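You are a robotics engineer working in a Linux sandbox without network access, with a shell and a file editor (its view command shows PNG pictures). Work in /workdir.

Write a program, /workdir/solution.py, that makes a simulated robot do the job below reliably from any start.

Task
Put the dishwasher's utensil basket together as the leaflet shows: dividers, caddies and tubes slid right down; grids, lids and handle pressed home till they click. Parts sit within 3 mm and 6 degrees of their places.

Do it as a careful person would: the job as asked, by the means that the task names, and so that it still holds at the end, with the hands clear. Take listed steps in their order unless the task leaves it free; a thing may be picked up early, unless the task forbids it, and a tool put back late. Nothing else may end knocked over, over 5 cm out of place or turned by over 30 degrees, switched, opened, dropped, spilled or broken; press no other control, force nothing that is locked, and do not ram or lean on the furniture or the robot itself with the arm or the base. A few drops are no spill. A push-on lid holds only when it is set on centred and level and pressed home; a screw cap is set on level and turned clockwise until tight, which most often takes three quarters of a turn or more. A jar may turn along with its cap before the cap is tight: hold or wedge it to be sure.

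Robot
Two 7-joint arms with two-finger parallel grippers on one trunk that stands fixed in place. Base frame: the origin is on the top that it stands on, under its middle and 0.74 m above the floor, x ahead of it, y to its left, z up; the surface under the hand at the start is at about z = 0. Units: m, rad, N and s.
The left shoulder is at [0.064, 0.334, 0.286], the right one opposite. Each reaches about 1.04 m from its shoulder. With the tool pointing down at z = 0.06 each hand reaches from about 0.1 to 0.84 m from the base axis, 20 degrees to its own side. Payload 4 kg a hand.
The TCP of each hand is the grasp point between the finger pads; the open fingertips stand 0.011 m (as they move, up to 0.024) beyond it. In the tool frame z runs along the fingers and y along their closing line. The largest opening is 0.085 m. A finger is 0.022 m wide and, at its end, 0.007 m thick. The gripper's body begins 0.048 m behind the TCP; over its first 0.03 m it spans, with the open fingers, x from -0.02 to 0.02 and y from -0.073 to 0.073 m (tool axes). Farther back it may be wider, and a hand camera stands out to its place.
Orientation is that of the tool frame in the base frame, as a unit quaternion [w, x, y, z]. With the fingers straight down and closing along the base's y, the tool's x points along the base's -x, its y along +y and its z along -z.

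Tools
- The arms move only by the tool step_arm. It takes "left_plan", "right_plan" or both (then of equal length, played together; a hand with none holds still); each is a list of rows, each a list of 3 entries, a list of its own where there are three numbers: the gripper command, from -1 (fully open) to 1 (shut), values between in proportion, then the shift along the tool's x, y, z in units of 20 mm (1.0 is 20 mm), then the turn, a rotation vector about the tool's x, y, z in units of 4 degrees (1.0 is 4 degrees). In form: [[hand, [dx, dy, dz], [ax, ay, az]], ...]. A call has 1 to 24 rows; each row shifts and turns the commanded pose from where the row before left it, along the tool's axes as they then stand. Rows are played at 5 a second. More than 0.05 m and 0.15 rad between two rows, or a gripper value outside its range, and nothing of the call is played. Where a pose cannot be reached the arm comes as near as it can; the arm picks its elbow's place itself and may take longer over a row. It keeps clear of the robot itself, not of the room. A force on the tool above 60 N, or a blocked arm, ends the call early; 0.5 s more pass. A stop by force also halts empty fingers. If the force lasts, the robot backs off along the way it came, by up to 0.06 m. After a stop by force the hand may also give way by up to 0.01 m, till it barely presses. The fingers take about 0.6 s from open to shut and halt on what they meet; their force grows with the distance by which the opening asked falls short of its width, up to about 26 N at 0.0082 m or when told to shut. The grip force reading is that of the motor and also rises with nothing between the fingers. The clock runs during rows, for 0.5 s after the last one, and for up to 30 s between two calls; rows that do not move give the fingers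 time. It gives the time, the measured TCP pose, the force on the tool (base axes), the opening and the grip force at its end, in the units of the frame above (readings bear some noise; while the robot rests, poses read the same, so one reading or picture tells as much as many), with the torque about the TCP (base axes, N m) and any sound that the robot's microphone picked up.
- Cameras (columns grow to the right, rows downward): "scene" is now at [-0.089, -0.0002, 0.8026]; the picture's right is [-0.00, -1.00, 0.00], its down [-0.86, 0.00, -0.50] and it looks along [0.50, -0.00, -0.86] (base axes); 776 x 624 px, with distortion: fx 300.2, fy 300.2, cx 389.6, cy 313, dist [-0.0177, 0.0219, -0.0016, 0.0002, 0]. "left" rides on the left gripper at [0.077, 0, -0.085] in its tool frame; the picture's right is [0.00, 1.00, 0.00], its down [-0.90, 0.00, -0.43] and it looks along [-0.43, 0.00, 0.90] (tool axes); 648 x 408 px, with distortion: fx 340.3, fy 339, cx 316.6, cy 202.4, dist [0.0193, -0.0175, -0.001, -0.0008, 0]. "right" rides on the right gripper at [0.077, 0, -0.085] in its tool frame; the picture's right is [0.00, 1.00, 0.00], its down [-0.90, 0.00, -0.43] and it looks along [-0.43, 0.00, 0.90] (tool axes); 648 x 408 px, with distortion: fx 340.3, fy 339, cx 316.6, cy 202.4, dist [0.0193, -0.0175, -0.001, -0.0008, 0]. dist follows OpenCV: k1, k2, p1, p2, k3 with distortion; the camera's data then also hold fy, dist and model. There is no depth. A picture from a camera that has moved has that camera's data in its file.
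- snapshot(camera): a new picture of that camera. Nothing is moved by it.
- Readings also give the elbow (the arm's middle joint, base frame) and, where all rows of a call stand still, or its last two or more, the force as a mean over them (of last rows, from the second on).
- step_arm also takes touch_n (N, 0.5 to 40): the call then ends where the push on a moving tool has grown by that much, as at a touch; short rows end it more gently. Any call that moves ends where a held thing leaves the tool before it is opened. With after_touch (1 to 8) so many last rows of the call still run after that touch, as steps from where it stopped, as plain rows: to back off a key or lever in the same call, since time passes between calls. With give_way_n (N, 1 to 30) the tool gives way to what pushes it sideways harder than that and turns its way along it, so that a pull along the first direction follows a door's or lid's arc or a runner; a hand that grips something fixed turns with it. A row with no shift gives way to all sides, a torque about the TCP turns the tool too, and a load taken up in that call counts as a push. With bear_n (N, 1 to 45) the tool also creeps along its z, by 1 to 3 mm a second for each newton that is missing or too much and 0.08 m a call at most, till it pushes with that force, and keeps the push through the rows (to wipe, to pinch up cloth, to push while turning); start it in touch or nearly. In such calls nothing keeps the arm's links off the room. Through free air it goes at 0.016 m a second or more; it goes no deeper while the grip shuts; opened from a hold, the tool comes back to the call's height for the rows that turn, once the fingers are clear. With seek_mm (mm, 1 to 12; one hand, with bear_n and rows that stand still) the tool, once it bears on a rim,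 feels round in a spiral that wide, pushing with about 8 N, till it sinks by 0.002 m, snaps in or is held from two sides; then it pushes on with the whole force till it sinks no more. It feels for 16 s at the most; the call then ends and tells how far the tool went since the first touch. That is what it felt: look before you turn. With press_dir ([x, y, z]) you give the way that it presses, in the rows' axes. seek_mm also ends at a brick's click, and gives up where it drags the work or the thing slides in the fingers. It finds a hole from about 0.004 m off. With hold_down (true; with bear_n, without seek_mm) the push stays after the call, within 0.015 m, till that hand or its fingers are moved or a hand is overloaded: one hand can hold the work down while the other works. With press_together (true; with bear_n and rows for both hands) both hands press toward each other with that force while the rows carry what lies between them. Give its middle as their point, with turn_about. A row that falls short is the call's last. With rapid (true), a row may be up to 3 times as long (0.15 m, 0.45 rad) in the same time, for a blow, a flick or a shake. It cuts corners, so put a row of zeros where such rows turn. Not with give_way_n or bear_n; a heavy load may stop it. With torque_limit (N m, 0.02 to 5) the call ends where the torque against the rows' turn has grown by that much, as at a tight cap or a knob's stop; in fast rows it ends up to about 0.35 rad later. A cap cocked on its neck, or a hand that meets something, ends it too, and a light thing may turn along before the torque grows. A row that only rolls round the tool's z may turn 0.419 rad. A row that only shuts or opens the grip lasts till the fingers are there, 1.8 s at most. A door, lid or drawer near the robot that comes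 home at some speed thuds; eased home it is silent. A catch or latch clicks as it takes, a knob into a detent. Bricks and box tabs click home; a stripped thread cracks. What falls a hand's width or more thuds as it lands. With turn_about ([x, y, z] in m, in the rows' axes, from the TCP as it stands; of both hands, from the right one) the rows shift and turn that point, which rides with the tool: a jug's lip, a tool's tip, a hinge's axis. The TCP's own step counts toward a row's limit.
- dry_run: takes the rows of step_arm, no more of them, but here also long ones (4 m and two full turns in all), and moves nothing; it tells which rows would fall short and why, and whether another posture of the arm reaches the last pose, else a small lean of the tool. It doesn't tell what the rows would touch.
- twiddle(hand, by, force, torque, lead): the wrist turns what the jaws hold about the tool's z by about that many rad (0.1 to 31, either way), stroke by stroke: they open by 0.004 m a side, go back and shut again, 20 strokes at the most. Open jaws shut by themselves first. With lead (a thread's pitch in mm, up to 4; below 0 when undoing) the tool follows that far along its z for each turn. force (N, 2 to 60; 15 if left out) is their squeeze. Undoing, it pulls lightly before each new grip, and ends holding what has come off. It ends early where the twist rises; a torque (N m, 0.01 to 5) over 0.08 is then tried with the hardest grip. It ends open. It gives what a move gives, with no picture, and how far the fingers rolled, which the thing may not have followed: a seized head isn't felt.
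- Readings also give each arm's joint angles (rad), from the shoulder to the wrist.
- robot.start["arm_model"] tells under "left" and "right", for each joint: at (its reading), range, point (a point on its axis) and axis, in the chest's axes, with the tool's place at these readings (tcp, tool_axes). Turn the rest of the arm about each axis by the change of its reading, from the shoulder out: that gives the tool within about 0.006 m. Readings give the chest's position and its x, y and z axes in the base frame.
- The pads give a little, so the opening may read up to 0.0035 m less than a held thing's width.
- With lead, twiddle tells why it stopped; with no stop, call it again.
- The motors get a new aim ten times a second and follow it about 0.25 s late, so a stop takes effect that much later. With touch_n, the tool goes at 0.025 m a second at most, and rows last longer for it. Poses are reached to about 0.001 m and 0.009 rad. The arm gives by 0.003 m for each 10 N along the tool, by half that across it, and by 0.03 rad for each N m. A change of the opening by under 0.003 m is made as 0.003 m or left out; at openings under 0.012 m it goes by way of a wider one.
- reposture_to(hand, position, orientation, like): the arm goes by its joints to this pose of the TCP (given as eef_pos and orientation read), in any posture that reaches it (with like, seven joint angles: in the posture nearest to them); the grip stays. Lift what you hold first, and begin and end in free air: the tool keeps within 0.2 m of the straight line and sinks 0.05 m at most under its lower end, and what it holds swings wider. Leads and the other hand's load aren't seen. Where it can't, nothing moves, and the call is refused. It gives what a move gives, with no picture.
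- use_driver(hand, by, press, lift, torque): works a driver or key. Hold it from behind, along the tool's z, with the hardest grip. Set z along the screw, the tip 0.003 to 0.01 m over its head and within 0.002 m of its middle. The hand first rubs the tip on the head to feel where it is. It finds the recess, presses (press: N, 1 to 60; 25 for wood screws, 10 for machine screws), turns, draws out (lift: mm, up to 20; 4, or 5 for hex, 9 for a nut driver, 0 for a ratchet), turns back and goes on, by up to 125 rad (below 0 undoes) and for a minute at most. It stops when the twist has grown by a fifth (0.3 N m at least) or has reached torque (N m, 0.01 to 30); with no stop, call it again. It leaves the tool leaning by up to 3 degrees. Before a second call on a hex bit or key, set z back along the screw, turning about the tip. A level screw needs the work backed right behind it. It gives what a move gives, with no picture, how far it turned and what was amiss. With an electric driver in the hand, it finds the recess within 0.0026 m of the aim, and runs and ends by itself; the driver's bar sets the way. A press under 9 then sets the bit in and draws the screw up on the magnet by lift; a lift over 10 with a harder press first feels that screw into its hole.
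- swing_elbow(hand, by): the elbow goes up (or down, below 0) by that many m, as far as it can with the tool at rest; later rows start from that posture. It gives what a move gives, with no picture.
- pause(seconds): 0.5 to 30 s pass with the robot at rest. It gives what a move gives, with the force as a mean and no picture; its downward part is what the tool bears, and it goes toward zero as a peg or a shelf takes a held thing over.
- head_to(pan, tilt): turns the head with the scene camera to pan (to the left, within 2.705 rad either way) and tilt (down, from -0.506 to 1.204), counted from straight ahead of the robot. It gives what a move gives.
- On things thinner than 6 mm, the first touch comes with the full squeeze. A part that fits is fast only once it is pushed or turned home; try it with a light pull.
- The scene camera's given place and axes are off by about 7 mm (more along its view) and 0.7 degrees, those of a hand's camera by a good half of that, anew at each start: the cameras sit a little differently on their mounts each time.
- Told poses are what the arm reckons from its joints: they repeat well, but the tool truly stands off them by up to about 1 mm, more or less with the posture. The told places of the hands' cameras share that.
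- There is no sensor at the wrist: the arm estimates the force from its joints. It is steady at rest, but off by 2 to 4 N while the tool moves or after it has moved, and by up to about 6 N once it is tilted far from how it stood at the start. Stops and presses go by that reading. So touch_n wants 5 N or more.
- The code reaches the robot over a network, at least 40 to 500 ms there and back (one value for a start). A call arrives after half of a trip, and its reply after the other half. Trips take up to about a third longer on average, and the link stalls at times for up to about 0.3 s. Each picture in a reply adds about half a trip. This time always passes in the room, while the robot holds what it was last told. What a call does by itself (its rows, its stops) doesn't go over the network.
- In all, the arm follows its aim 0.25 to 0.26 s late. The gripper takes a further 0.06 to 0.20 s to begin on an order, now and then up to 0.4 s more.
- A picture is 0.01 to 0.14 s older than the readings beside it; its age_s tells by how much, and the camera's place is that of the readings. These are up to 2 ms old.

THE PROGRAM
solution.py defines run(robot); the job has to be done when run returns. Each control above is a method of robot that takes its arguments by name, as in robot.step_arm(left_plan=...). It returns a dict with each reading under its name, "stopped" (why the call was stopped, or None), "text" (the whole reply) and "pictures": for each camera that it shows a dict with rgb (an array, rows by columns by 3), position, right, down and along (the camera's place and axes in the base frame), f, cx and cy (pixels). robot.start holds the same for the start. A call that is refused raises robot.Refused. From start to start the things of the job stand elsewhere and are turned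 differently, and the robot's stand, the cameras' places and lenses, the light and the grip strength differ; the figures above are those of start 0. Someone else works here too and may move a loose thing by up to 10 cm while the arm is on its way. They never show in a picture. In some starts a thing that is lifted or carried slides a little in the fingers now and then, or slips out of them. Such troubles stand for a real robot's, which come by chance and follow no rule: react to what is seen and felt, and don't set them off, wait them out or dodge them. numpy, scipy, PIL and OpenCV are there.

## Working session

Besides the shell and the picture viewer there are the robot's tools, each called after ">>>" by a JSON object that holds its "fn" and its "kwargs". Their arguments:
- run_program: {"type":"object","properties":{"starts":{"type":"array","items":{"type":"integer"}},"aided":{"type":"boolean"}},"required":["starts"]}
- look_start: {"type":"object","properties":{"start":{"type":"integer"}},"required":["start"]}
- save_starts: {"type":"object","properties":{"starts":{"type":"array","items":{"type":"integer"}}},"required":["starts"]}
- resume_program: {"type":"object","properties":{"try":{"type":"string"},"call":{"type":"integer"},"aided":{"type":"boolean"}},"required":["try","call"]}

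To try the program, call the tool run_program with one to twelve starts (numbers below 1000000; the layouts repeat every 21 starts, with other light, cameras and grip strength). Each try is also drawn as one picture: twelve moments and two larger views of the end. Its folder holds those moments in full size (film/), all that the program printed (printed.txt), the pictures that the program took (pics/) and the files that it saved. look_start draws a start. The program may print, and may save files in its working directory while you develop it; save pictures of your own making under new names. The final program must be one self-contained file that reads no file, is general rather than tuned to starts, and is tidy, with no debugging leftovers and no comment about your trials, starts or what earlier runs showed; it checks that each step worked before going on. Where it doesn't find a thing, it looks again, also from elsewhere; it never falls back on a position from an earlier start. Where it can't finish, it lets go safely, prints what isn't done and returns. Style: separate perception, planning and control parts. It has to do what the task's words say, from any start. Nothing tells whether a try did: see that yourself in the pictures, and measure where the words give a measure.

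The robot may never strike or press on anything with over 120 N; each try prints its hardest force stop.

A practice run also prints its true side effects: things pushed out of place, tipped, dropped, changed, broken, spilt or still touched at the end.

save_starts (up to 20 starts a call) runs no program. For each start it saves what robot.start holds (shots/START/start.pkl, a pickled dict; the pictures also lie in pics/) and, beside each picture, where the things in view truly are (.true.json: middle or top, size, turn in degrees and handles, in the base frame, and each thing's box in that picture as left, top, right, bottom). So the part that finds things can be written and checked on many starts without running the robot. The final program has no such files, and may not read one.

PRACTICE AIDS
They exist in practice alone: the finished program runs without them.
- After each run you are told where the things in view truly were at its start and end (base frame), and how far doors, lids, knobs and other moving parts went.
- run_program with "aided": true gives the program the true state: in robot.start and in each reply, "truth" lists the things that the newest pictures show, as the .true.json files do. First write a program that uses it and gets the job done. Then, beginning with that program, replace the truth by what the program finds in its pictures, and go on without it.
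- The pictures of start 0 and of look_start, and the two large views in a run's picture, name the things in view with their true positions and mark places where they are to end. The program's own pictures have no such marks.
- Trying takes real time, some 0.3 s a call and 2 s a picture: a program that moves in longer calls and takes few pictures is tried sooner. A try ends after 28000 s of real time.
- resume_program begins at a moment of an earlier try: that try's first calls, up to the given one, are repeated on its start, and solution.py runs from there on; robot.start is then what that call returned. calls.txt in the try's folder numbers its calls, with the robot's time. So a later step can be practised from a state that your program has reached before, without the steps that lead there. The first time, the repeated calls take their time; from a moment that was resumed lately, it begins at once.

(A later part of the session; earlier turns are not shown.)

```bash
cd /workdir/dev; cat src/a_geometry.py src/b_shapes.py
```

```text
from contextlib import contextmanager, suppress
from copy import copy
from dataclasses import dataclass, replace
from functools import cached_property, lru_cache
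from itertools import islice, product, takewhile

import cv2
import numpy as np
from scipy.spatial import ConvexHull, cKDTree
from scipy.spatial.transform import Rotation

MM = 0.001
DEG = np.pi / 180
UP = np.array([0.0, 0.0, 1.0])


# ======================================================================
# Geometry
# ======================================================================

def rotation(vector):
    return cv2.Rodrigues(np.asarray(vector, float))[0]


def rotation_vector(matrix):
    return Rotation.from_matrix(matrix[:3, :3]).as_rotvec()


def frame(position=(0, 0, 0), axes=None):
    pose = np.eye(4)
    pose[:3, 3] = position
    if axes is not None:
        pose[:3, :3] = axes
    return pose


def shift(x=0.0, y=0.0, z=0.0):
    return frame((x, y, z))


def turn(x=0.0, y=0.0, z=0.0):
    return frame(axes=rotation((x, y, z)))


def inverse(pose):
    return np.linalg.inv(pose)


def apply(pose, points):
    return np.asarray(points) @ pose[:3, :3].T + pose[:3, 3]


def nudge(pose, twist):
    """The pose shifted and turned about its own origin, along the outer axes."""
    return frame(pose[:3, 3] + twist[:3], rotation(twist[3:]) @ pose[:3, :3])


def twist_between(start, end):
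    return np.r_[end[:3, 3] - start[:3, 3], rotation_vector(end[:3, :3] @ start[:3, :3].T)]


def gap_between(start, end):
    twist = twist_between(start, end)
    return np.linalg.norm(twist[:3]), np.linalg.norm(twist[3:])


def heading(pose):
    return np.arctan2(pose[1, 0], pose[0, 0])


def levelled(pose, height=0.0):
    return shift(*pose[:2, 3], height) @ turn(z=heading(pose))


def wrap(angle):
    return (angle + np.pi) % (2 * np.pi) - np.pi


def unit(vectors):
    vectors = np.asarray(vectors, float)
    return vectors / np.maximum(np.linalg.norm(vectors, axis=-1, keepdims=True), 1e-12)


def squared_up(matrix):
    left, _, right = np.linalg.svd(matrix)
    return left @ right


def ray_spans(origin, rays, boxes):
    """Where each ray enters and leaves each box, in multiples of the ray."""
    rays = np.where(np.abs(rays) < 1e-9, 1e-9, rays).astype(np.float32)
    corners = (boxes - origin).astype(np.float32)
    enter, leave = None, None
    for axis in range(3):
        low = corners[None, :, 0, axis] / rays[:, axis, None]
        high = corners[None, :, 1, axis] / rays[:, axis, None]
        near, far = np.minimum(low, high), np.maximum(low, high)
        enter = near if enter is None else np.maximum(enter, near)
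        leave = far if leave is None else np.minimum(leave, far)
    return enter, leave


def box_distance(points, boxes):
    """Signed distance of each point from the nearest of the boxes."""
    middle, half = boxes.mean(1), (boxes[:, 1] - boxes[:, 0]) / 2
    excess = np.abs(points[:, None] - middle) - half
    outside = np.linalg.norm(np.maximum(excess, 0), axis=2)
    return (outside + np.minimum(excess.max(2), 0)).min(1)


def separation(pose, boxes, other_pose, other_boxes):
    """Least gap between two sets of boxes; below zero where they overlap."""
    own, other = pose[:3, :3], other_pose[:3, :3]
    axes = np.vstack([own.T, other.T, np.cross(own.T[:, None], other.T[None]).reshape(9, 3)])
    axes = unit(axes[np.linalg.norm(axes, axis=1) > 1e-3])
    middles = [apply(p, b.mean(1)) @ axes.T for p, b in ((pose, boxes), (other_pose, other_boxes))]
    radii = [(b[:, 1] - b[:, 0]) / 2 @ np.abs(axes @ r).T for r, b in ((own, boxes), (other, other_boxes))]
    return (np.abs(middles[0][:, None] - middles[1]) - radii[0][:, None] - radii[1]).max(2).min()


def blend(start, end, share):
    return nudge(start, share * twist_between(start, end))
from a_geometry import *  #DEV


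# ======================================================================
# Shapes of the things (mm; each stands on z = 0 of its own frame)
# ======================================================================

def block(x, y, z):
    """A box from three (low, high) spans; a single number spans both ways."""
    spans = [sorted(span) if np.ndim(span) else (-span, span) for span in (x, y, z)]
    return np.array(spans, float).T * MM


def holes(count, pitch, width, middle=0.0):
    centres = middle + (np.arange(count) - (count - 1) / 2) * pitch
    return [((centre - width / 2) * MM, (centre + width / 2) * MM) for centre in centres]


def perforated(plate, **holes_by_axis):
    """The bars that are left of a plate with rows and columns of holes."""
    bars = []
    for name, openings in holes_by_axis.items():
        axis = "xyz".index(name)
        stops = [plate[0, axis], *np.ravel(openings), plate[1, axis]]
        for low, high in zip(stops[::2], stops[1::2]):
            bars.append(plate.copy())
            bars[-1][:, axis] = low, high
    return bars


def box_edges(boxes, spacing):
    """Points on the convex edges of a union of boxes: places, directions, face normals."""
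    boxes = np.round(boxes, 6)
    cuts = [np.unique(boxes[:, :, axis]) for axis in range(3)]
    filled = np.zeros([len(cut) + 1 for cut in cuts], bool)
    for box in boxes:
        filled[tuple(slice(*np.searchsorted(cuts[a], box[:, a]) + 1) for a in range(3))] = True
    points, directions, normals = [], [], []
    axes = np.eye(3)
    for along, first, second in ((0, 1, 2), (1, 2, 0), (2, 0, 1)):
        cells = filled.transpose(first, second, along)
        around = {(1, 1): cells[:-1, :-1], (1, -1): cells[:-1, 1:],
                  (-1, 1): cells[1:, :-1], (-1, -1): cells[1:, 1:]}
        alone = sum(cell.astype(int) for cell in around.values()) == 1
        for (out_first, out_second), cell in around.items():
            change = np.diff((cell & alone).astype(int), axis=2)
            for (i, j, start), (_, _, end) in zip(np.argwhere(change > 0), np.argwhere(change < 0)):
                low, high = cuts[along][start], cuts[along][end]
                if high - low < 2.5 * MM:
                    continue
                count = max(1, int((high - low) / spacing))
                for place in low + (np.arange(count) + 0.5) * (high - low) / count:
                    points.append(axes[along] * place + axes[first] * cuts[first][i]
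                                  + axes[second] * cuts[second][j])
                    directions.append(axes[along])
                    normals.append((axes[first] * out_first, axes[second] * out_second))
    return np.array(points), np.array(directions), np.array(normals)


def box_faces(boxes, spacing):
    """Points on the outer faces of a union of boxes, with their normals."""
    points, normals = [], []
    for box in boxes:
        counts = np.maximum(1, np.round((box[1] - box[0]) / spacing)).astype(int)
        ticks = [box[0, a] + (np.arange(n) + 0.5) * (box[1, a] - box[0, a]) / n
                 for a, n in enumerate(counts)]
        for axis in range(3):
            for side in (0, 1):
                grid = np.meshgrid(*(box[side, a] if a == axis else ticks[a] for a in range(3)))
                points.append(np.stack(grid, -1).reshape(-1, 3))
                normals.append(np.tile(np.eye(3)[axis] * (2 * side - 1), (len(points[-1]), 1)))
    points, normals = np.concatenate(points), np.concatenate(normals)
    outer = box_distance(points + 0.2 * MM * normals, boxes) > 0
    return points[outer], normals[outer]


class Shape:
    """A rigid thing: `hull` has its plates without their holes, `bars` with them."""

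    def __init__(self, name, colour, plain, plates=(), spacing=4 * MM):
        self.name, self.colours, self.perforated = name, (colour,), bool(plates)
        self.pieces = []        # shapes that have been joined to it, with their poses
        self.hull = np.array([*plain, *(plate for plate, _ in plates)])
        self.bars = np.array([*plain, *(bar for plate, pattern in plates
                                        for bar in perforated(plate, **pattern))])
        self.points, self.directions, self.normals = box_edges(self.bars, spacing)
        outward = 0.3 * MM * self.normals
        self.outer = np.column_stack([box_distance(self.points + outward[:, k] - outward[:, 1 - k], self.hull) > 0
                                      for k in (0, 1)])
        self.smooth = np.zeros(len(self.points), bool)
        self.face_points, self.face_normals = box_faces(self.bars, 1.5 * spacing)
        self.measure()

    def measure(self):
        self.bounds = np.array([self.hull[:, 0].min(0), self.hull[:, 1].max(0)])
        self.middle = self.bounds.mean(0)
        self.radius = np.linalg.norm(self.bounds[1] - self.middle)
        self.main = self.outer.all(1)       # edges of the hull, as against those of the holes
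        self.outline = self.points[self.main]

    def joined(self, other, pose):
        """This shape with another one fixed to it, at a pose that is turned by right angles only."""
        whole, axes = copy(self), pose[:3, :3].T
        whole.colours, whole.pieces = tuple(dict.fromkeys(self.colours + other.colours)), [*self.pieces, (other, pose)]
        whole.add(hull=np.sort(apply(pose, other.hull), axis=1), bars=np.sort(apply(pose, other.bars), axis=1),
                  points=apply(pose, other.points), directions=other.directions @ axes,
                  normals=other.normals @ axes, outer=other.outer, smooth=other.smooth,
                  face_points=apply(pose, other.face_points), face_normals=other.face_normals @ axes)
        whole.measure()
        return whole

    def add(self, **values):
        for name, added in values.items():
            setattr(self, name, np.concatenate([getattr(self, name), added]))

    def add_rod(self, pose, radius, length, flats=(0, 0), bore=None, facets=48):
        """Adds a rod along the pose's z axis: round, or with flats between round corners, or a pipe."""
        step = 2 * np.pi / facets
        ring = lambda angle: np.array([np.cos(angle), np.sin(angle), 0.0])
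        edges, faces = [], []
        for k in range(facets):
            out, along = ring((k + 0.5) * step), ring((k + 0.5) * step + np.pi / 2)
            foot, sides = out * radius + np.sign(out) * (*flats, 0), (ring(k * step), ring((k + 1) * step))
            edges += [(foot + UP * z, UP, sides, True) for z in np.arange(4 * MM, length, 4 * MM)]
            if bore and k % 2 == 0:
                edges += [(foot + UP * length, along, (out, UP), False), (foot, along, (out, -UP), False),
                          (out * bore + UP * length, along, (-out, UP), False)]
            if k % 4 == 0:
                faces += [(foot + UP * z, out) for z in np.arange(4 * MM, length, 6 * MM)]
        points, directions, normals, smooth = map(np.array, zip(*edges))
        face_points, face_normals = map(np.array, zip(*faces))
        core = [block(*(0.985 * radius * ring(angle)[:2] + flats) / MM, (0, length / MM))
                for angle in np.radians([15, 30, 45, 60, 75])]
        core, axes = np.sort(apply(pose, core), axis=1), pose[:3, :3].T
        self.add(hull=core, bars=core, points=apply(pose, points), directions=directions @ axes,
                 normals=normals @ axes, outer=np.ones((len(edges), 2), bool), smooth=smooth,
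                 face_points=apply(pose, face_points), face_normals=face_normals @ axes)
        self.measure()
        return self


def basket_shape():
    rows, columns = holes(6, 14.86, 12.2, 52), holes(22, 8.95, 5.6)
    plates = [(block(102, 45, (0, 4)), dict(x=columns, y=holes(9, 9.23, 5.6)))]
    plain = []
    for side in (-1, 1):
        plates.append((block(102, (42 * side, 45 * side), (0, 100)), dict(x=columns, z=rows)))
        plates.append((block((99 * side, 102 * side), 45, (0, 100)), dict(y=holes(9, 8.57, 5.6), z=rows)))
        for slot in (-52, 0, 52):
            plain.append(block((slot - 5.4, slot + 5.4), (42 * side, 45 * side), (0, 100)))
            plain += [block((slot + 1.8 * k, slot + 5.4 * k), (38 * side, 42 * side), (0, 100)) for k in (-1, 1)]
        front = 52 * side
        plain.append(block((99 * side, 102 * side), 13.8, (0, 60)))
        plain.append(block((front - 13.8, front + 13.8), (-45, -42), (0, 60)))
        for k in (-1, 1):
            plain.append(block((102 * side, 109.3 * side), (11 * k, 13.8 * k), (0, 60)))
            plain.append(block((106.5 * side, 109.3 * side), (4.3 * k, 13.8 * k), (0, 60)))
            plain.append(block((front + 11 * k, front + 13.8 * k), (-52.3, -45), (0, 60)))
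            plain.append(block((front + 4.3 * k, front + 13.8 * k), (-52.3, -49.5), (0, 60)))
    return Shape("basket", "grey", plain, plates, spacing=6 * MM)


DIVIDER_HOLES = dict(y=holes(8, 8.67, 5.4), z=holes(6, 12.85, 9.9, 51))


def divider_shape():
    return Shape("divider", "white", [], [(block(1.5, 41.5, (0, 96)), DIVIDER_HOLES)])


def handle_shape():
    plate = block(1.5, 41.5, (0, 112.3)), dict(y=holes(8, 8.77, 5.9), z=holes(7, 13.4, 10.8, 59))
    posts = [block(1.5, (28.3 * side, 38 * side), (112.3, 144)) for side in (-1, 1)]
    bar = shift(0, -38 * MM, 149 * MM) @ turn(x=-np.pi / 2)
    return Shape("handle", "dark", posts, [plate]).add_rod(bar, 4 * MM, 76 * MM, flats=(1 * MM, 3 * MM))


def caddy_shape():
    rows, columns = holes(4, 14.77, 12, 37), holes(5, 8.57, 5.4)
    plates = [(block(25, 28, (0, 4)), dict(x=columns, y=holes(5, 9.76, 6.3)))]
    for side in (-1, 1):
        plates.append((block(25, (25 * side, 28 * side), (0, 70)), dict(x=columns, z=rows)))
        plates.append((block((22 * side, 25 * side), 28, (0, 70)), dict(y=columns, z=rows)))
    rail = [block((-29.2, -25), 4, (6, 59.5)), block((-32.3, -29.2), 10, (6, 59.5))]
    return Shape("caddy", "teal", rail, plates)


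def tube_shape():
    rail = [block((-16.2, -11), 4, (6, 59.5)), block((-19.3, -16.2), 10, (6, 59.5))]
    return Shape("tube", "orange", rail).add_rod(np.eye(4), 12 * MM, 80 * MM, bore=9 * MM)


def cover_shape(name, colour, half_x, half_y, pattern):
    """A grid or lid: a plate with a fin on top and two skirts below."""
    skirts = [block(half_x - 3.7, ((half_y - 6.5) * side, (half_y - 3.5) * side), (0, 8)) for side in (-1, 1)]
    plate = block(half_x, half_y, (8, 11)), pattern
    return Shape(name, colour, [*skirts, block(16.5, 3, (11, 25.8))], [plate], spacing=3 * MM)


def tray_shape():
    rims = [block((117 * side, 120 * side), 150, (3, 12)) for side in (-1, 1)]
    rims += [block(110, (157 * side, 160 * side), (3, 12)) for side in (-1, 1)]
    return Shape("tray", "brown", [block(117, 157, (0, 4)), *rims], spacing=10 * MM)


TRAY = tray_shape()
LEAFLET = Shape("leaflet", "grey", [block((0, 1), 210, (0, 297))], spacing=10 * MM)
LEAFLET_LEAN = turn(y=30 * DEG)
BASKET = basket_shape()
DIVIDER = divider_shape()
HANDLE = handle_shape()
CADDY = caddy_shape()
TUBE = tube_shape()
SPOON_GRID = cover_shape("spoon grid", "yellow", 23.5, 45, dict(x=holes(2, 17.9, 14.8), y=holes(4, 20, 17.3)))
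FORK_GRID = cover_shape("fork grid", "blue", 23.5, 45, dict(x=holes(4, 9, 5.65), y=holes(1, 0, 75.8)))
LID = cover_shape("caddy lid", "dark", 25, 28, dict(x=holes(6, 6.5, 3.15), y=holes(6, 7.5, 4.45)))


def fingertip(opening):
    """How far the fingertips stand beyond the TCP."""
    return np.sqrt(57.5 ** 2 - (opening / 2 / MM - 5.7) ** 2) * MM - 33 * MM


def finger_boxes(opening):
    """Pads, finger backs, knuckles and links in the tool frame."""
    gap, tip = opening / 2 / MM, fingertip(opening) / MM
    boxes = []
    for side in (-1, 1):
        span = lambda inner, outer: (side * inner, side * outer)
        boxes += [block(11.3, span(gap, gap + 7.5), (tip - 38, tip)),
                  block(8, span(gap, gap + 13.5), (tip - 44, tip - 4)),
                  block(14, span(gap + 3, gap + 19), (tip - 54, tip - 39)),
                  block(14, span(gap + 3, gap + 27), (tip - 56, tip - 46)),
                  block(20, span(max(gap - 8, 3), min(gap + 38, 73)), (tip - 72, tip - 52))]
    return np.array(boxes)


def hand_boxes(opening):
    """The fingers, the gripper's body, its camera and the wrist in the tool frame."""
    gap = opening / 2 / MM
    body = [block(19, 62 + 0.2 * gap, (-94, -66)), block(19, 54 + 0.45 * gap, (-66, -46)), block(37, 39, (-245, -97)),
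            block((-54, -28), 17, (-119, -80)), block((35, 97), 15, (-126, -80)),
            block((35, 80), 48, (-167, -136)), block(48, 48, (-355, -240))]
    return np.concatenate([finger_boxes(opening), body])
```

```bash
cd /workdir/dev && cat src/c_vision.py src/e_kinematics.py
```

```text
from b_shapes import *  #DEV


# ======================================================================
# Perception: pictures and model fitting
# ======================================================================

# Spans of warmth, greenness and brightness, all from the logarithms of red, green and blue.
COLOURS = {
    "yellow": ((0.3, 9), (0.14, 9), (0, 9)),
    "orange": ((0.66, 9), (-0.18, 0.16), (0, 9)),
    "teal": ((-9, -0.19), (0.15, 9), (0, 9)),
    "blue": ((-9, -0.26), (-9, 0.07), (0, 9)),
    "brown": ((0.14, 0.62), (-0.15, 0.06), (3.2, 4.6)),
    "white": ((-0.15, 0.15), (-0.06, 0.07), (4.35, 9)),
    "grey": ((-0.2, 0.11), (-0.06, 0.06), (3.6, 9)),
    "dark": ((-0.28, 0.11), (-0.07, 0.07), (3.3, 4.6)),
}
FINEST = 0.6 * MM     # the shapes are no truer than this, however small a pixel is
TINT_AXES = np.array([[0.955, -0.105, -0.85], [-0.585, 1.115, -0.53], [1 / 3, 1 / 3, 1 / 3]], np.float32)


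def colour_map(rgb):
    """Warmth, greenness and brightness of each pixel, after taking out the colour cast."""
    smooth = cv2.GaussianBlur(rgb.astype(np.float32), (0, 0), 0.8)
    pixels = cv2.GaussianBlur(smooth, (0, 0), 1.3)[::4, ::4].reshape(-1, 3)
    tints, usual = np.log(pixels[pixels.min(1) > 25]) @ TINT_AXES[:2].T, np.array([0.1, 0.035])
    cast = usual
    for _ in range(8):
        weights = np.exp(-0.5 * (((tints - cast) / (0.05, 0.025)) ** 2).sum(1))
        cast = usual + 0.8 * weights @ (tints - usual) / (weights.sum() + 1)
    gains = np.exp(np.linalg.solve(TINT_AXES, np.r_[cast, 0]))
    return (np.log(smooth / gains.astype(np.float32) + 10) @ TINT_AXES.T).transpose(2, 0, 1)


class Body:
    """A shape at a pose."""

    def __init__(self, shape, pose):
        self.shape, self.pose = shape, pose

    @property
    def middle(self):
        return apply(self.pose, self.shape.middle)


class View:
    """One picture, with its camera and the robot parts that hide some of it."""

    def __init__(self, picture, mount=np.eye(4), blinds=()):
        self.rgb = np.ascontiguousarray(picture["rgb"])
        axes = squared_up(np.column_stack([picture[key] for key in ("right", "down", "along")]))
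        self.told = frame(picture["position"], axes)
        self.pose = self.told @ mount
        self.focal = np.array([picture["f"], picture.get("fy", picture["f"])])
        self.centre = np.array([picture["cx"], picture["cy"]])
        self.distortion = np.array(picture.get("dist", np.zeros(5)), float)
        self.size = np.array(self.rgb.shape[1::-1])
        self.blinds = list(blinds)

    def project(self, points):
        local = ((points - self.pose[:3, 3]) @ self.pose[:3, :3]).astype(np.float32)
        depth = np.maximum(local[..., 2], 1e-3)
        x, y = (np.clip(local[..., k] / depth, -1.6, 1.6) for k in (0, 1))
        k1, k2, p1, p2, k3 = self.distortion.tolist()
        r = x * x + y * y
        radial = 1 + r * (k1 + r * (k2 + r * k3))
        bent = np.stack([x * radial + 2 * p1 * x * y + p2 * (r + 2 * x * x),
                         y * radial + p1 * (r + 2 * y * y) + 2 * p2 * x * y], -1)
        return bent * self.focal + self.centre

    def rays(self, pixels):
        """The directions in which these pixels look, in the camera's frame and with a depth of one."""
        flat = cv2.undistortPoints(((pixels - self.centre) / self.focal)[:, None], np.eye(3), self.distortion)
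        return np.column_stack([flat[:, 0], np.ones(len(flat))])

    def slopes(self, points):
        """Change of each point's pixel with its place: N x 2 x 3."""
        axes = self.pose[:3, :3]
        local = (points - self.pose[:3, 3]) @ axes
        depth = local[:, 2, None, None]
        return self.focal[:, None] * (axes.T[:2] - local[:, :2, None] / depth * axes[:, 2]) / depth

    def covers(self, points, margin=3):
        pixels = self.project(points)
        ahead = (points - self.pose[:3, 3]) @ self.pose[:3, 2] > 0.02
        return ahead & np.all((pixels > margin) & (pixels < self.size - 1 - margin), axis=-1)

    def pixel_size(self, point):
        return np.linalg.norm(point - self.pose[:3, 3]) / self.focal[0]

    @cached_property
    def tones(self):
        return cv2.GaussianBlur(np.log(self.rgb.astype(np.float32) + 25), (0, 0), 0.7)

    @cached_property
    def tints(self):
        return colour_map(self.rgb)

    @lru_cache(maxsize=24)
    def likeness(self, colours):
        """How much each pixel looks like one of these colours, 0 to 1."""
        shares = [[0.5 + 0.5 * np.tanh(np.minimum(values - low, high - values) / softness)
                   for values, (low, high), softness in zip(self.tints, COLOURS[colour], (0.05, 0.025, 0.15))]
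                  for colour in colours]
        return np.prod(shares, axis=1).max(0).astype(np.float32)

    @cached_property
    def edge_field(self):
        """Strength and direction of the edge at each pixel, as a vector at twice its angle."""
        dx, dy = (cv2.Sobel(self.tones, cv2.CV_32F, *order, scale=1 / 8) for order in ((1, 0), (0, 1)))
        xx, yy, xy = (dx * dx).sum(2), (dy * dy).sum(2), (dx * dy).sum(2)
        return np.dstack([xx - yy, 2 * xy]) / (xx + yy + 0.07 ** 2)[..., None]

    @cached_property
    def texture(self):
        """How full of edges each pixel's neighbourhood is, 0 to 1."""
        return np.minimum(1, 3 * cv2.GaussianBlur(np.linalg.norm(self.edge_field, axis=2), (0, 0), 3))

    @cached_property
    def hollows(self):
        """How much each pixel belongs to a small patch that is darker than all around it, 0 to 1."""
        brightness = cv2.GaussianBlur(self.tones.mean(2), (0, 0), 0.6)
        depth = cv2.morphologyEx(brightness, cv2.MORPH_BLACKHAT, cv2.getStructuringElement(cv2.MORPH_ELLIPSE, (13, 13)))
        return depth / np.maximum(cv2.dilate(depth, np.ones((5, 5))), 0.15)

    @lru_cache(maxsize=10)
    def guide(self, colours, blur):
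        """Blurred edge field (two channels) and colour likeness, for searching."""
        return cv2.GaussianBlur(np.dstack([self.edge_field, self.likeness(colours)]), (0, 0), max(blur, 0.5))


def sample(image, pixels):
    pixels = pixels.astype(np.float32)
    return cv2.remap(image, pixels[..., 0], pixels[..., 1], cv2.INTER_LINEAR,
                     borderMode=cv2.BORDER_REPLICATE)


def hidden_by(boxes, eye, points, slack):
    """Which points lie more than `slack` behind a box, as seen from the eye."""
    rays = points - eye
    enter, leave = ray_spans(eye, rays, boxes)
    limit = 1 - slack / np.linalg.norm(rays, axis=1, keepdims=True)
    return np.any((enter < leave - 1e-4) & (enter < limit) & (leave > 0), axis=1)


def may_hide(eye, other, body):
    line, to_other = body.middle - eye, other.middle - eye
    nearest = line * np.clip(to_other @ line / (line @ line), 0, 1)
    return np.linalg.norm(to_other - nearest) < other.shape.radius + body.shape.radius


def in_sight(view, body, points, others):
    """Which of the body's own points (in its frame) the view shows."""
    placed = apply(body.pose, points)
    seen = view.covers(placed)
    eye = view.pose[:3, 3]
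    blockers = [(body.pose, body.shape.hull, 8 * MM), (body.pose, body.shape.bars, 0.4 * MM)]
    blockers += [(other.pose, other.shape.hull, 0.8 * MM) for other in others
                 if other is not body and may_hide(eye, other, body)]
    blockers += [(pose, boxes, 0.0) for pose, boxes in view.blinds]
    for pose, boxes, slack in blockers:
        if seen.any():
            into = inverse(pose)
            seen[seen] = ~hidden_by(boxes, apply(into, eye), apply(into, placed[seen]), slack)
    return seen


def thinned(indices, most):
    return indices if len(indices) <= most else np.sort(np.random.default_rng(0).choice(indices, most, False))


class Edges:
    """The edges of a body that one view should show."""

    def __init__(self, view, body, others=(), main_only=False, most=900):
        shape = body.shape
        sight = unit(apply(inverse(body.pose), view.pose[:3, 3]) - shape.points)
        facing = np.einsum("nkj,nj->nk", shape.normals, sight)
        contour = (facing.max(1) > 0) & (facing.min(1) <= 0)
        crease = (facing.min(1) > 0) & shape.main & ~shape.smooth
        across = np.abs((sight * shape.directions).sum(1)) < 0.93
        open_holes = ((np.abs(facing) * shape.outer).max(1) > 0.15) & (not main_only)
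        wanted = (contour | crease) & across & (shape.main | open_holes)
        picked = thinned(np.flatnonzero(wanted), 3 * most)
        picked = picked[in_sight(view, body, shape.points[picked], others)]
        self.index = thinned(picked, most)
        self.view, self.body = view, body
        self.contour = contour[self.index]
        self.locate()
        pixel = view.pixel_size(self.places.mean(0)) if len(self) else FINEST
        self.scale = np.clip(FINEST / pixel, 1, 2)

    def __len__(self):
        return len(self.index)

    def locate(self, pose=None):
        """Places, pixels and outward picture normals of the edge points."""
        pose = self.body.pose if pose is None else pose
        shape, axes = self.body.shape, pose[:3, :3]
        self.places = apply(pose, shape.points[self.index])
        self.pixels = self.view.project(self.places)
        self.slopes = self.view.slopes(self.places)
        along = unit(np.einsum("nij,nj->ni", self.slopes, shape.directions[self.index] @ axes.T))
        outward = np.einsum("nij,nj->ni", self.slopes, shape.normals[self.index].sum(1) @ axes.T)
        across = along[:, ::-1] * (1, -1)
        self.across = across * np.where((across * outward).sum(1) < 0, -1, 1)[:, None]

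    def match(self, reach):
        """Offset (pixels, outward) of the picture's edge from each point; nan where none."""
        if not len(self):
            return np.zeros(0)
        reach = round(2 * reach * self.scale) / 2
        steps = np.arange(-reach - 2, reach + 2.01, 0.5)
        line = self.pixels[:, None] + self.across[:, None] * steps[:, None]
        along = self.across[:, None, ::-1] * (1.2, -1.2)
        profile = sum(sample(self.view.tones, line + k * along) for k in (-1, 0, 1)) / 3
        strength = np.linalg.norm(profile[:, 2:] - profile[:, :-2], axis=2)
        left, mid, right = strength[:, 1:-3], strength[:, 2:-2], strength[:, 3:-1]
        likeness = sample(self.view.likeness(self.body.shape.colours), line)
        falling = (likeness[:, :-6] - likeness[:, 6:]) * self.contour[:, None]
        steps = steps[3:-3]
        merit = (mid >= left) * (mid > right) * (mid > 0.022) * mid / (mid + 0.08)
        merit = merit * np.clip(0.6 + 2 * falling, 0, 1) * np.exp(-0.5 * (steps / reach) ** 2)
        rows, best = np.arange(len(self)), merit.argmax(1)
        left, mid, right = left[rows, best], mid[rows, best], right[rows, best]
        offsets = steps[best] + 0.25 * (right - left) / np.maximum(2 * mid - left - right, 1e-6)
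        return np.where(merit[rows, best] > 0.05, offsets, np.nan)


def face_places(view, body, others=(), most=200):
    shape = body.shape
    sight = unit(apply(inverse(body.pose), view.pose[:3, 3]) - shape.face_points)
    picked = thinned(np.flatnonzero((sight * shape.face_normals).sum(1) > 0.15), 3 * most)
    picked = thinned(picked[in_sight(view, body, shape.face_points[picked], others)], most)
    return apply(body.pose, shape.face_points[picked])


class Play:
    """The freedom of a pose in a fit: a twist about a frame, and its likely size."""

    def __init__(self, about, spread):
        self.about, self.spread, self.twist = about, np.asarray(spread, float), np.zeros(6)

    def motion(self):
        return self.about @ frame(self.twist[:3], rotation(self.twist[3:])) @ inverse(self.about)


def twist_rows(about, places, pulls):
    axes = about[:3, :3]
    return np.hstack([pulls @ axes, np.cross(places - about[:3, 3], pulls) @ axes])


def fit(views, plays, others=(), view_spread=None, mount_spread=None, reaches=(3, 2, 1.5), main_only=False):
    """Moves the bodies (keys of `plays`) onto the edges in the views.

    With `view_spread` (one per view) the cameras may move too, and with `mount_spread`
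    all of them by one common twist, which is returned as a pose.
    """
    starts = {item: item.pose for item in (*plays, *views)}
    own = [Play(np.eye(4), spread) for spread in view_spread or ()]
    mount = [Play(np.eye(4), mount_spread)] if mount_spread is not None else []
    unknowns = [*dict.fromkeys(plays.values()), *own, *mount]
    column = {play: slice(6 * k, 6 * k + 6) for k, play in enumerate(unknowns)}
    stiffness = np.concatenate([play.spread for play in unknowns]) ** -2.0
    for reach in reaches:
        seen = [(k, Edges(view, body, [*others, *plays], main_only))
                for k, view in enumerate(views) for body in plays]
        found = [(k, edges, edges.pixels + edges.across * edges.match(reach)[:, None]) for k, edges in seen]
        for _ in range(4):
            normal = np.diag(stiffness)
            load = -stiffness * np.concatenate([play.twist for play in unknowns])
            for k, edges, targets in found:
                good = ~np.isnan(targets[:, 0])
                if good.sum() < 4:
                    continue
                misses = ((targets - edges.pixels) * edges.across).sum(1)[good]
                pulls = np.einsum("ni,nij->nj", edges.across, edges.slopes)[good]
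                rows = np.zeros((len(misses), len(stiffness)))
                play = plays[edges.body]
                rows[:, column[play]] = twist_rows(play.about, edges.places[good], pulls)
                for camera_play in own[k:k + 1] + mount:
                    rows[:, column[camera_play]] = -twist_rows(edges.view.pose, edges.places[good], pulls)
                weights = 4 / (1 + len(misses) / 80) / (1 + (misses / (0.4 * reach * edges.scale)) ** 2)
                normal += rows.T @ (rows * weights[:, None])
                load += rows.T @ (misses * weights)
            step = np.linalg.solve(normal, load)
            for play in unknowns:
                play.twist = play.twist + step[column[play]]
            for body, play in plays.items():
                body.pose = play.motion() @ starts[body]
            for k, view in enumerate(views):
                view.pose = starts[view]
                for camera_play in mount + own[k:k + 1]:
                    view.pose = view.pose @ camera_play.motion()
            for _, edges, _ in found:
                edges.locate()
    return mount[0].motion() if mount else None


def agreement(views, body, others=(), main_only=False):
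    """Share of the body's edges in sight that the pictures confirm, and their number."""
    seen = [Edges(view, body, others, main_only) for view in views]
    offsets = np.concatenate([edges.match(2.0) / edges.scale for edges in seen])
    return (float(np.nan_to_num(np.exp(-offsets ** 2 / 1.2)).mean()) if len(offsets) else 0.0), len(offsets)


def search(views, body, poses, shifts, step, others=(), main_only=True):
    """Scores each of the poses at each of the shifts, which lie `step` apart."""
    scores = np.zeros((len(poses), len(shifts)))
    shifts = np.asarray(shifts, np.float32)
    others = [other for other in others if other is not body]
    for view in views:
        blur = 0.45 * step / view.pixel_size(body.middle)
        guide = view.guide(body.shape.colours, round(2 * blur) / 2)
        likeness = np.ascontiguousarray(guide[..., 2])
        for row, pose in zip(scores, poses):
            trial = Body(body.shape, pose)
            edges = Edges(view, trial, others, main_only, most=160)
            faces = face_places(view, trial, others, most=80)
            if len(edges) < 10 or not len(faces):
                continue
            moved = view.project(edges.places[:, None] + shifts)
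            nx, ny = edges.across.T
            along = sample(guide, moved)
            line = (nx * nx - ny * ny) @ along[..., 0] + (2 * nx * ny) @ along[..., 1]
            rim = edges.across[:, None] * (1 + blur)
            contrast = edges.contour @ (sample(likeness, moved - rim) - sample(likeness, moved + rim))
            filled = sample(likeness, view.project(faces[:, None] + shifts))
            row += (line + contrast) / (len(edges) + 20) + 0.5 * filled.mean(0)
    return scores / len(views)


def lattice_of(step, *half_spans):
    """All shifts, `step` apart, within the half spans along x, y and z."""
    ticks = [step * np.arange(-round(span / step), round(span / step) + 1) for span in half_spans]
    return np.stack(np.meshgrid(*ticks, indexing="ij"), -1).reshape(-1, len(ticks))
from d_finding import *  #DEV


# ======================================================================
# Planning: the arms' reach
# ======================================================================

DOWN = turn(y=np.pi)


def euler_zyz(matrix):
    tilt = np.arctan2(np.hypot(matrix[0, 2], matrix[1, 2]), matrix[2, 2])
    first = np.arctan2(matrix[1, 2], matrix[0, 2])
    rest = rotation((0, -tilt, 0)) @ rotation((0, 0, -first)) @ matrix
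    last = heading(rest)
    return np.array([first, tilt, last]), np.array([wrap(first + np.pi), -tilt, wrap(last + np.pi)])


class Kinematics:
    """One arm, as a ball shoulder, an elbow and a ball wrist."""

    def __init__(self, model, chest):
        self.at, self.limits = np.array(model["at"]), np.array(model["range"])
        self.points = apply(chest, model["point"])
        self.axes = unit(model["axis"]) @ chest[:3, :3].T
        self.tool = chest @ frame(model["tcp"], squared_up(np.transpose(model["tool_axes"])))
        self.upright, points, axes = self.forward(np.zeros(7))
        self.signs = np.sign(axes.sum(1))
        self.shoulder = np.r_[points[0, :2], points[1, 2]]
        self.upper, self.fore, self.hand = np.diff([*points[1::2, 2], self.upright[2, 3]])

    def forward(self, joints):
        """The tool's pose, and a point on each joint's axis and its direction."""
        carried, points, axes = np.eye(4), [], []
        for point, axis, angle in zip(self.points, self.axes, joints - self.at):
            points.append(apply(carried, point))
            axes.append(carried[:3, :3] @ axis)
            spin = rotation(axis * angle)
            carried = carried @ frame(point - spin @ point, spin)
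        return carried @ self.tool, np.array(points), np.array(axes)

    def postures(self, pose, swivel):
        line = pose[:3, 3] - self.hand * pose[:3, 2] - self.shoulder
        cosine = (line @ line - self.upper ** 2 - self.fore ** 2) / (2 * self.upper * self.fore)
        if not -1 < cosine < np.cos(0.45):
            return
        elbow, bearing = np.arccos(cosine), np.arctan2(line[1], line[0])
        pitch = np.arccos(unit(line)[2]) - np.arctan2(self.fore * np.sin(elbow), self.upper + self.fore * cosine)
        upper = rotation(unit(line) * swivel) @ rotation((0, 0, bearing)) @ rotation((0, pitch, 0))
        shoulder = min(euler_zyz(upper), key=lambda angles: abs(angles[2])) if swivel else (bearing, pitch, 0)
        fore = upper @ rotation((0, elbow, 0))
        for wrist in euler_zyz(fore.T @ pose[:3, :3] @ self.upright[:3, :3].T):
            yield np.r_[shoulder, elbow, wrist] * self.signs

    def room(self, joints):
        """How far the joints are from their limits, the rolling ones counting for half."""
        return np.min(np.minimum(joints - self.limits[:, 0], self.limits[:, 1] - joints) / (2, 1, 2, 1, 2, 1, 2))

    def solve(self, pose, near=None):
        """Joints for the pose with the elbow up, or None; with `near`, only in that posture."""
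        for swivel in (0, 0.3, -0.3):
            for joints in self.postures(pose, swivel):
                like = abs(joints[4]) < 2.0 if near is None else np.abs(joints - near)[4:].max() < 1.2
                if like and self.room(joints) > 0.04:
                    return joints
        return None

    def links(self, joints):
        """The upper arm and forearm as boxes."""
        _, points, axes = self.forward(joints)
        return [(frame(points[k], np.column_stack([axes[k], np.cross(along, axes[k]), along])),
                 block(55, 50, (-45, length / MM + 45))[None])
                for k, length in ((1, self.upper), (3, self.fore))
                for along in [axes[k + 1] * self.signs[k + 1]]]
```

```bash
cd /workdir/dev && sed -n 1,330p src/d_finding.py
```

```text
from c_vision import *  #DEV


# ======================================================================
# Perception: finding things
# ======================================================================

RESTING = (4 * MM, 4 * MM, 2 * MM, 0.03, 0.03, 0.08)
STANDING = (3 * MM, 3 * MM, 0.3 * MM, 0.0005, 0.0005, 0.02)
HANGING = (1 * MM, 1 * MM, 0.3 * MM, 0.003, 0.003, 0.02)
REGISTERED = (0.3 * MM,) * 3 + (0.001,) * 3
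CALIBRATED = (0.6 * MM,) * 3 + (0.002,) * 3
UNCALIBRATED = (5 * MM,) * 3 + (0.006,) * 3
FAINT, LIKELY, SURE = 0.36, 0.45, 0.66      # qualities of a fit
CLEARLY = 0.06                              # a difference between two of them
STILL = (1.5 * MM, 1.5 * MM, 0.7 * MM, 0.01, 0.01, 0.03)
LYING = (2 * MM,) * 3 + (0.03,) * 3
BOX_FRAME = np.array([point for point in product(np.linspace(0, 1, 7), repeat=3) if np.isin(point, (0, 1)).sum() > 1])


def is_upright(body):
    return body.pose[2, 2] > np.cos(4 * DEG) and body.pose[2, 3] < 8 * MM


def spun(body, vector):
    """The body's pose, turned about its middle."""
    return frame(body.middle) @ turn(*vector) @ frame(-body.middle) @ body.pose


def corners_of(box):
    return np.array([[box[i, 0], box[j, 1], box[k, 2]] for i in (0, 1) for j in (0, 1) for k in (0, 1)])


def resting(shape, tilt=np.eye(4)):
    """The shape tilted and set on the table, its middle over the origin."""
    lowest = min(apply(tilt, corners_of(box))[:, 2].min() for box in shape.hull)
    return shift(*-apply(tilt, shape.middle)[:2], -lowest) @ tilt


def silhouette(view, solids):
    """A mask of the pixels that these (pose, boxes) cover."""
    mask = np.zeros(view.size[::-1], np.uint8)
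    for pose, boxes in solids:
        for box in boxes:
            points = apply(pose, box[0] + BOX_FRAME * (box[1] - box[0]))
            points = points[(points - view.pose[:3, 3]) @ view.pose[:3, 2] > 0.01]
            if len(points):
                cv2.fillConvexPoly(mask, cv2.convexHull((8 * view.project(points)).astype(np.int32)), 1, shift=3)
    return mask.astype(np.float32)


def unexplained(view, known):
    """A mask of the pixels that neither the robot nor a known thing covers."""
    solids = [(body.pose, body.shape.bounds[None]) for body in known if body.shape is not TRAY]
    return 1 - silhouette(view, [*solids, *view.blinds])


def overlap(views, body, others):
    """How well the body's silhouette matches the patch of its colour, 0 to 1."""
    both, either = 0.0, 1.0
    around = body.shape.bounds + np.array([[-12 * MM], [12 * MM]])
    for view in views:
        weight = silhouette(view, [(body.pose, [around])]) * unexplained(view, [o for o in others if o is not body])
        mask, likeness = silhouette(view, [(body.pose, body.shape.hull)]), view.likeness(body.shape.colours)
        both += (weight * mask * likeness).sum()
        either += (weight * np.maximum(mask, likeness)).sum()
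    return both / either


def proposals(views, shape, rest, known, area, count):
    """Places in the area (low and high corner) where the pictures have a patch like the shape."""
    step = np.clip(shape.radius / 8, 5 * MM, 15 * MM)
    xs, ys = (np.arange(low, high, step) for low, high in np.transpose(area))
    cells = np.stack(np.meshgrid(xs, ys, 0.0, indexing="ij"), -1)[:, :, 0]
    inside = apply(rest, shape.face_points)
    around = apply(rest, shape.outline + 3 * step * shape.normals[shape.main].sum(1))
    around = around[box_distance(apply(inverse(rest), around * (1, 1, 0) + UP * np.clip(
        around[:, 2:], inside[:, 2].min(), inside[:, 2].max())), shape.bounds[None]) > 2 * step]
    levels = np.unique(np.quantile(inside[:, 2], [0.15, 0.4, 0.65, 0.9]).round(2))
    volume = np.zeros((len(levels), *cells.shape[:2], 2), np.float32)
    for view in views:
        mask = unexplained(view, known)
        likeness = view.likeness(shape.colours) * (view.texture if shape.perforated else 1)
        layers = cv2.GaussianBlur(np.dstack([likeness * mask, mask]), (0, 0), 2)
        for layer, level in zip(volume, levels):
            layer += sample(layers, view.project(cells + UP * level)) * view.covers(cells + UP * level)[..., None]
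    volume = volume[..., 0] / (volume[..., 1] + 0.3)
    points = np.concatenate([inside, around])
    weights = np.r_[np.full(len(inside), 1 / len(inside)), np.full(len(around), -0.7 / len(around))]
    level_of = np.abs(points[:, 2:] - levels).argmin(1)
    half = int(np.hypot(*points.T[:2]).max() / step) + 2
    heat = np.zeros(cells.shape[:2], np.float32)
    for yaw in range(0, 360, 15):
        kernels = np.zeros((len(levels), 2 * half + 1, 2 * half + 1), np.float32)
        offsets = np.round(apply(turn(z=yaw * DEG), points)[:, :2] / step).astype(int) + half
        np.add.at(kernels, (level_of, *offsets.T), weights)
        heat = np.maximum(heat, sum(cv2.filter2D(layer, -1, kernel, borderType=cv2.BORDER_CONSTANT)
                                    for layer, kernel in zip(volume, kernels)))
    for _ in range(count):
        best = np.unravel_index(heat.argmax(), heat.shape)
        if heat[best] < 0.12:
            return
        HEAT[0] = heat[best]  #LOG
        yield cells[best]
        heat[np.linalg.norm(cells - cells[best], axis=2) < 0.6 * shape.radius] = 0


def best_views(views, body, others, count):
    points = body.shape.face_points[thinned(np.arange(len(body.shape.face_points)), 300)]
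    merits = [in_sight(view, body, points, others).mean() / view.pixel_size(body.middle) for view in views]
    return [views[k] for k in np.argsort(merits)[::-1][:count] if merits[k] > 0.25 * max(merits)]


def share_in_sight(views, body, others):
    """How much of what the best of the views could show of the body it does show."""
    points = body.shape.face_points[thinned(np.arange(len(body.shape.face_points)), 300)]
    eyes = [apply(inverse(body.pose), view.pose[:3, 3]) for view in views]
    return max(in_sight(view, body, points, others).sum() / (1 + (~hidden_by(body.shape.bars, eye, points, 0.4 * MM)).sum())
               for view, eye in zip(views, eyes))


def quality(views, body, others=()):
    """How well the pictures bear out the body's edges and colour, 0 to 1."""
    share, count = agreement(views, body, others)
    fills = [sample(view.likeness(body.shape.colours), view.project(places)[None])[0]
             for view in views for places in [face_places(view, body, others)] if len(places)]
    if not fills:
        return 0.0
    return share * count / (count + 15) * min(1.0, np.concatenate(fills).mean() / (0.35 if body.shape is TUBE else 0.6))


def fit_alone(views, body, others, spread, view_spread, reaches=(3, 2, 1.5), about=None):
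    """Fits one body and tells its quality; the cameras give way for this fit only."""
    poses = [view.pose for view in views]
    play = Play(frame(body.middle) if about is None else about, spread)
    fit(views, {body: play}, others, [view_spread] * len(views), reaches=reaches)
    merit = quality(views, body, others)
    for view, pose in zip(views, poses):
        view.pose = pose
    return merit


def locate(views, shape, poses, span, others, spread=RESTING, view_spread=CALIBRATED, keep=4, most_views=4):
    """The body that fits best within `span` of one of the poses, and its quality."""
    probe = Body(shape, poses[0])
    views = best_views(views, probe, others, most_views)
    if not views:
        return probe, 0.0
    step = max(span / 5, 2 * MM)
    shifts = lattice_of(step, span, span, 0)
    scores = search(views, probe, poses, shifts, step, others)
    tried, results = [], []
    for row in np.argsort(-scores.max(1)):
        if len(tried) == keep or any(gap_between(poses[row], pose)[1] < 25 * DEG for pose in tried):
            continue
        tried.append(poses[row])
        body = Body(shape, frame(shifts[scores[row].argmax()]) @ poses[row])
        for fine in (step / 2, step / 4)[:1 + (step > 4 * MM)]:
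            turned = [spun(body, (0, 0, k * min(fine / shape.radius, 5 * DEG))) for k in range(-2, 3)]
            near = lattice_of(fine, 3 * fine, 3 * fine, 0)
            fine_scores = search(views, body, turned, near, fine, others)
            best_turn, best_shift = np.unravel_index(fine_scores.argmax(), fine_scores.shape)
            body.pose = frame(near[best_shift]) @ turned[best_turn]
        results.append((body, fit_alone(views, body, others, spread, view_spread, (4, 3, 2, 1.5))))
    return max(results, key=lambda result: result[1] + overlap(views, result[0], others))


def check_turn(views, body, others, **options):
    """Tries the body at all turns about its own axis, since several of them look much alike."""
    poses = [body.pose @ turn(z=yaw * DEG) for yaw in range(0, 360, 10 if body.shape is TUBE else 90)]
    return locate(views, body.shape, poses, 6 * MM, others, most_views=5, **options)


def stands_free(body, others):
    """Whether the body keeps out of the other things and out from under the leaflet."""
    def clashes(other):
        local = apply(inverse(other.pose), body.middle)
        if other.shape is body.shape is TRAY:
            return np.linalg.norm(local) < TRAY.radius
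        if other.shape is LEAFLET:
            return local[0] > 0 and abs(local[1]) < 0.21
        inside = box_distance(local[None], other.shape.hull)[0] < 0 or np.linalg.norm(local - other.shape.middle) < 12 * MM
        return inside and TRAY not in (body.shape, other.shape)

    return not any(map(clashes, others))


def area_around(point, reach):
    return np.array([point[:2] - reach, point[:2] + reach])


def find(views, shape, known, area, count, tilt=np.eye(4), yaws=range(0, 360, 10), **options):
    """Up to `count` bodies of the shape that rest in the area and are not known yet."""
    rest, found, doubtful = shift(z=2 * MM * (shape is not BASKET)) @ resting(shape, tilt), [], []
    for place in proposals(views, shape, rest, known, area, 4 + 2 * count):
        poses = [frame(place) @ turn(z=yaw * DEG) @ rest for yaw in yaws]
        body, merit = locate(views, shape, poses, max(0.4 * shape.radius, 16 * MM), [*known, *found], **options)
        if merit > 0.7 * LIKELY and shape in (CADDY, TUBE):
            body, merit = check_turn(views, body, [*known, *found], **options)
        LOG.append((shape.name, np.r_[place[:2], HEAT[0]], merit, body))  #LOG
        if merit > SURE and stands_free(body, [*known, *found]):
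            found.append(body)
        elif merit > LIKELY:
            doubtful.append((merit, body))
        if len(found) == count:
            break
    for _, body in sorted(doubtful, key=lambda item: -item[0]):
        if len(found) < count and stands_free(body, [*known, *found]):
            found.append(body)
    return found


def follow(views, body, others, spread):
    """Where a body is now that has stayed about where it was, and the quality of that."""
    others, best = [other for other in others if other is not body], Body(body.shape, body.pose)
    merit = fit_alone(views, best, others, spread, CALIBRATED, (3, 3, 2, 1.5))
    for span, widest_turn in ((14 * MM, 12), (40 * MM, 30)):
        if merit < SURE:
            poses = [spun(body, (0, 0, yaw * DEG)) for yaw in np.linspace(-widest_turn, widest_turn, 9)]
            farther, farther_merit = locate(views, body.shape, poses, span, others, spread)
            if farther_merit > merit + CLEARLY and stands_free(farther, others):
                best, merit = farther, farther_merit
    return best, merit


def calibrate(views, basket):
    """How a hand's camera really sits on its mount, from views of the basket; None if they disagree."""
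    shifts = lattice_of(2 * MM, 18 * MM, 18 * MM, 14 * MM)
    seen = np.concatenate([shifts[search([view], basket, [basket.pose], shifts, 2 * MM)[0].argmax()]
                           for view in views])
    rows = np.vstack([np.hstack([np.eye(3)[:, :2], -view.pose[:3, :3]]) for view in views])
    weights = np.ones(len(seen))
    for _ in range(6):
        errors = np.linalg.lstsq(rows * weights[:, None], seen * weights, rcond=None)[0]
        weights = 1 / np.hypot(rows @ errors - seen, 1.5 * MM)
    trial = Body(BASKET, shift(*errors[:2]) @ basket.pose)
    for view in views:
        view.pose = view.told @ frame(errors[2:])
    rest = fit(views, {trial: Play(trial.pose, STANDING)}, view_spread=[REGISTERED] * len(views),
               mount_spread=(3 * MM,) * 3 + (0.01,) * 3, reaches=(3, 3, 2, 1.5, 1.5))
    if np.mean([agreement([view], trial)[0] for view in views]) < 0.62:
        return None
    basket.pose = trial.pose
    return frame(errors[2:]) @ rest


def register(views, basket, others):
    """Moves the basket as the first view shows it, and the other cameras till they agree; tells how well they do."""
    shifts = lattice_of(1 * MM, 4 * MM, 4 * MM, 0)
    seen = [shifts[sum(search([view], basket, [basket.pose], shifts, 1 * MM, others, main_only)[0]
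                       for main_only in (True, False)).argmax()] for view in views]
    basket.pose = frame(seen[0]) @ basket.pose
    for view, offset in zip(views, seen):
        view.pose = frame(seen[0] - offset) @ view.pose
    fit(views, {basket: Play(basket.pose, STANDING)}, others, work_spreads(views))
    return agreement(views, basket, others)[0]


def work_spreads(views):
    """How far the working hand's camera and the ones that look on may be off."""
    return [(0.4 * MM,) * 3 + (0.002,) * 3] + [(1 * MM,) * 3 + (0.004,) * 3] * (len(views) - 1)


def turn_basket_right(views, basket):
    """Puts the side with the tubes' channels where the views of the long walls show it."""
    def match(pose):
        offsets = []
        for view in views:
            edges = Edges(view, Body(BASKET, pose), most=4000)
            x, y, z = BASKET.points[edges.index].T
            near_side = y * apply(inverse(pose), view.pose[:3, 3])[1] > 0
            at_channels = (np.abs(np.abs(x) - 52 * MM) < 15 * MM) & (np.abs(y) > 41 * MM) & (z < 62 * MM)
            offsets += list(edges.match(2.0)[near_side & at_channels])
        MATCH.append((np.nan_to_num(np.exp(-np.square(offsets) / 0.8)).mean(), len(offsets)))  #LOG
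        return np.nan_to_num(np.exp(-np.square(offsets) / 0.8)).sum() / (len(offsets) + 1)

    views = [view for view in views if abs(unit(view.pose[:3, 3] - basket.middle) @ basket.pose[:3, 1]) > 0.38]
    basket.pose = max(basket.pose, basket.pose @ turn(z=np.pi), key=match)


def see_in_hand(views, part, held, others):
    """Finds how the part lies between the pads, where it may have slid or turned; tells the quality."""
    tool, rest = views[0].tool, [other for other in others if other is not part]

    def fitted(pose, doubt=CLEARLY):
        trial = Body(part.shape, pose)
        merit = fit_alone(views, trial, rest, in_hand_spread(part), CALIBRATED, (3, 3, 2), tool)
        return merit + agreement(views, trial, rest, True)[0] - doubt, merit, trial.pose

    def searched(pose, angles, step, span):
        trial = Body(part.shape, pose)
        poses = [spun(trial, tool[:3, 1] * angle * DEG) for angle in angles]
        shifts = lattice_of(step, span, 0, span) @ tool[:3, :3].T
        scores = sum(search(views, trial, poses, shifts, step, rest, main_only) for main_only in (True, False))
        best_pose, best_shift = np.unravel_index(scores.argmax(), scores.shape)
        return frame(shifts[best_shift]) @ poses[best_pose]

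    def fitted_near(pose):
        return fitted(searched(pose, range(-16, 17, 2), 1.5 * MM, 13.5 * MM))

    results = [fitted(tool @ held, doubt=0), fitted_near(tool @ held)]
    if max(merit for _, merit, _ in results) < LIKELY + 0.1:
        results += [fitted_near(searched(tool @ held, range(first, first + 45, 5), 4 * MM, 48 * MM))
                    for first in range(-90, 90, 45)]
    _, merit, part.pose = max(results, key=lambda result: result[0])
    return merit


def see_in_seat(views, part, home, others):
    """Finds how the part stands in its seat, where it may not be right down; tells the quality."""
    results, rest = [], [other for other in others if other is not part]
    for height in np.arange(0, 10, 3) * MM:
        trial = Body(part.shape, shift(z=height) @ home)
        merit = fit_alone(views, trial, rest, (1 * MM, 1 * MM, 1.5 * MM) + (0.02,) * 3, REGISTERED)
        results.append((merit + agreement(views, trial, rest, True)[0], merit, trial.pose))
    _, merit, part.pose = max(results, key=lambda result: result[0])
    return merit


def between_pads(body, held, before):
    """A pose in the tool frame with only what flat pads allow: a slide along them and a turn about their line."""
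    motion = held @ inverse(before)
    return held if body.shape is TUBE else frame(motion[:3, 3] * (1, 0, 1)) @ turn(y=rotation_vector(motion)[1]) @ before


def in_hand_spread(part):
    return 3 * MM, 0.6 * MM, 3 * MM, 0.005, 0.05, 0.05 if part.shape is TUBE else 0.007


# ======================================================================
```

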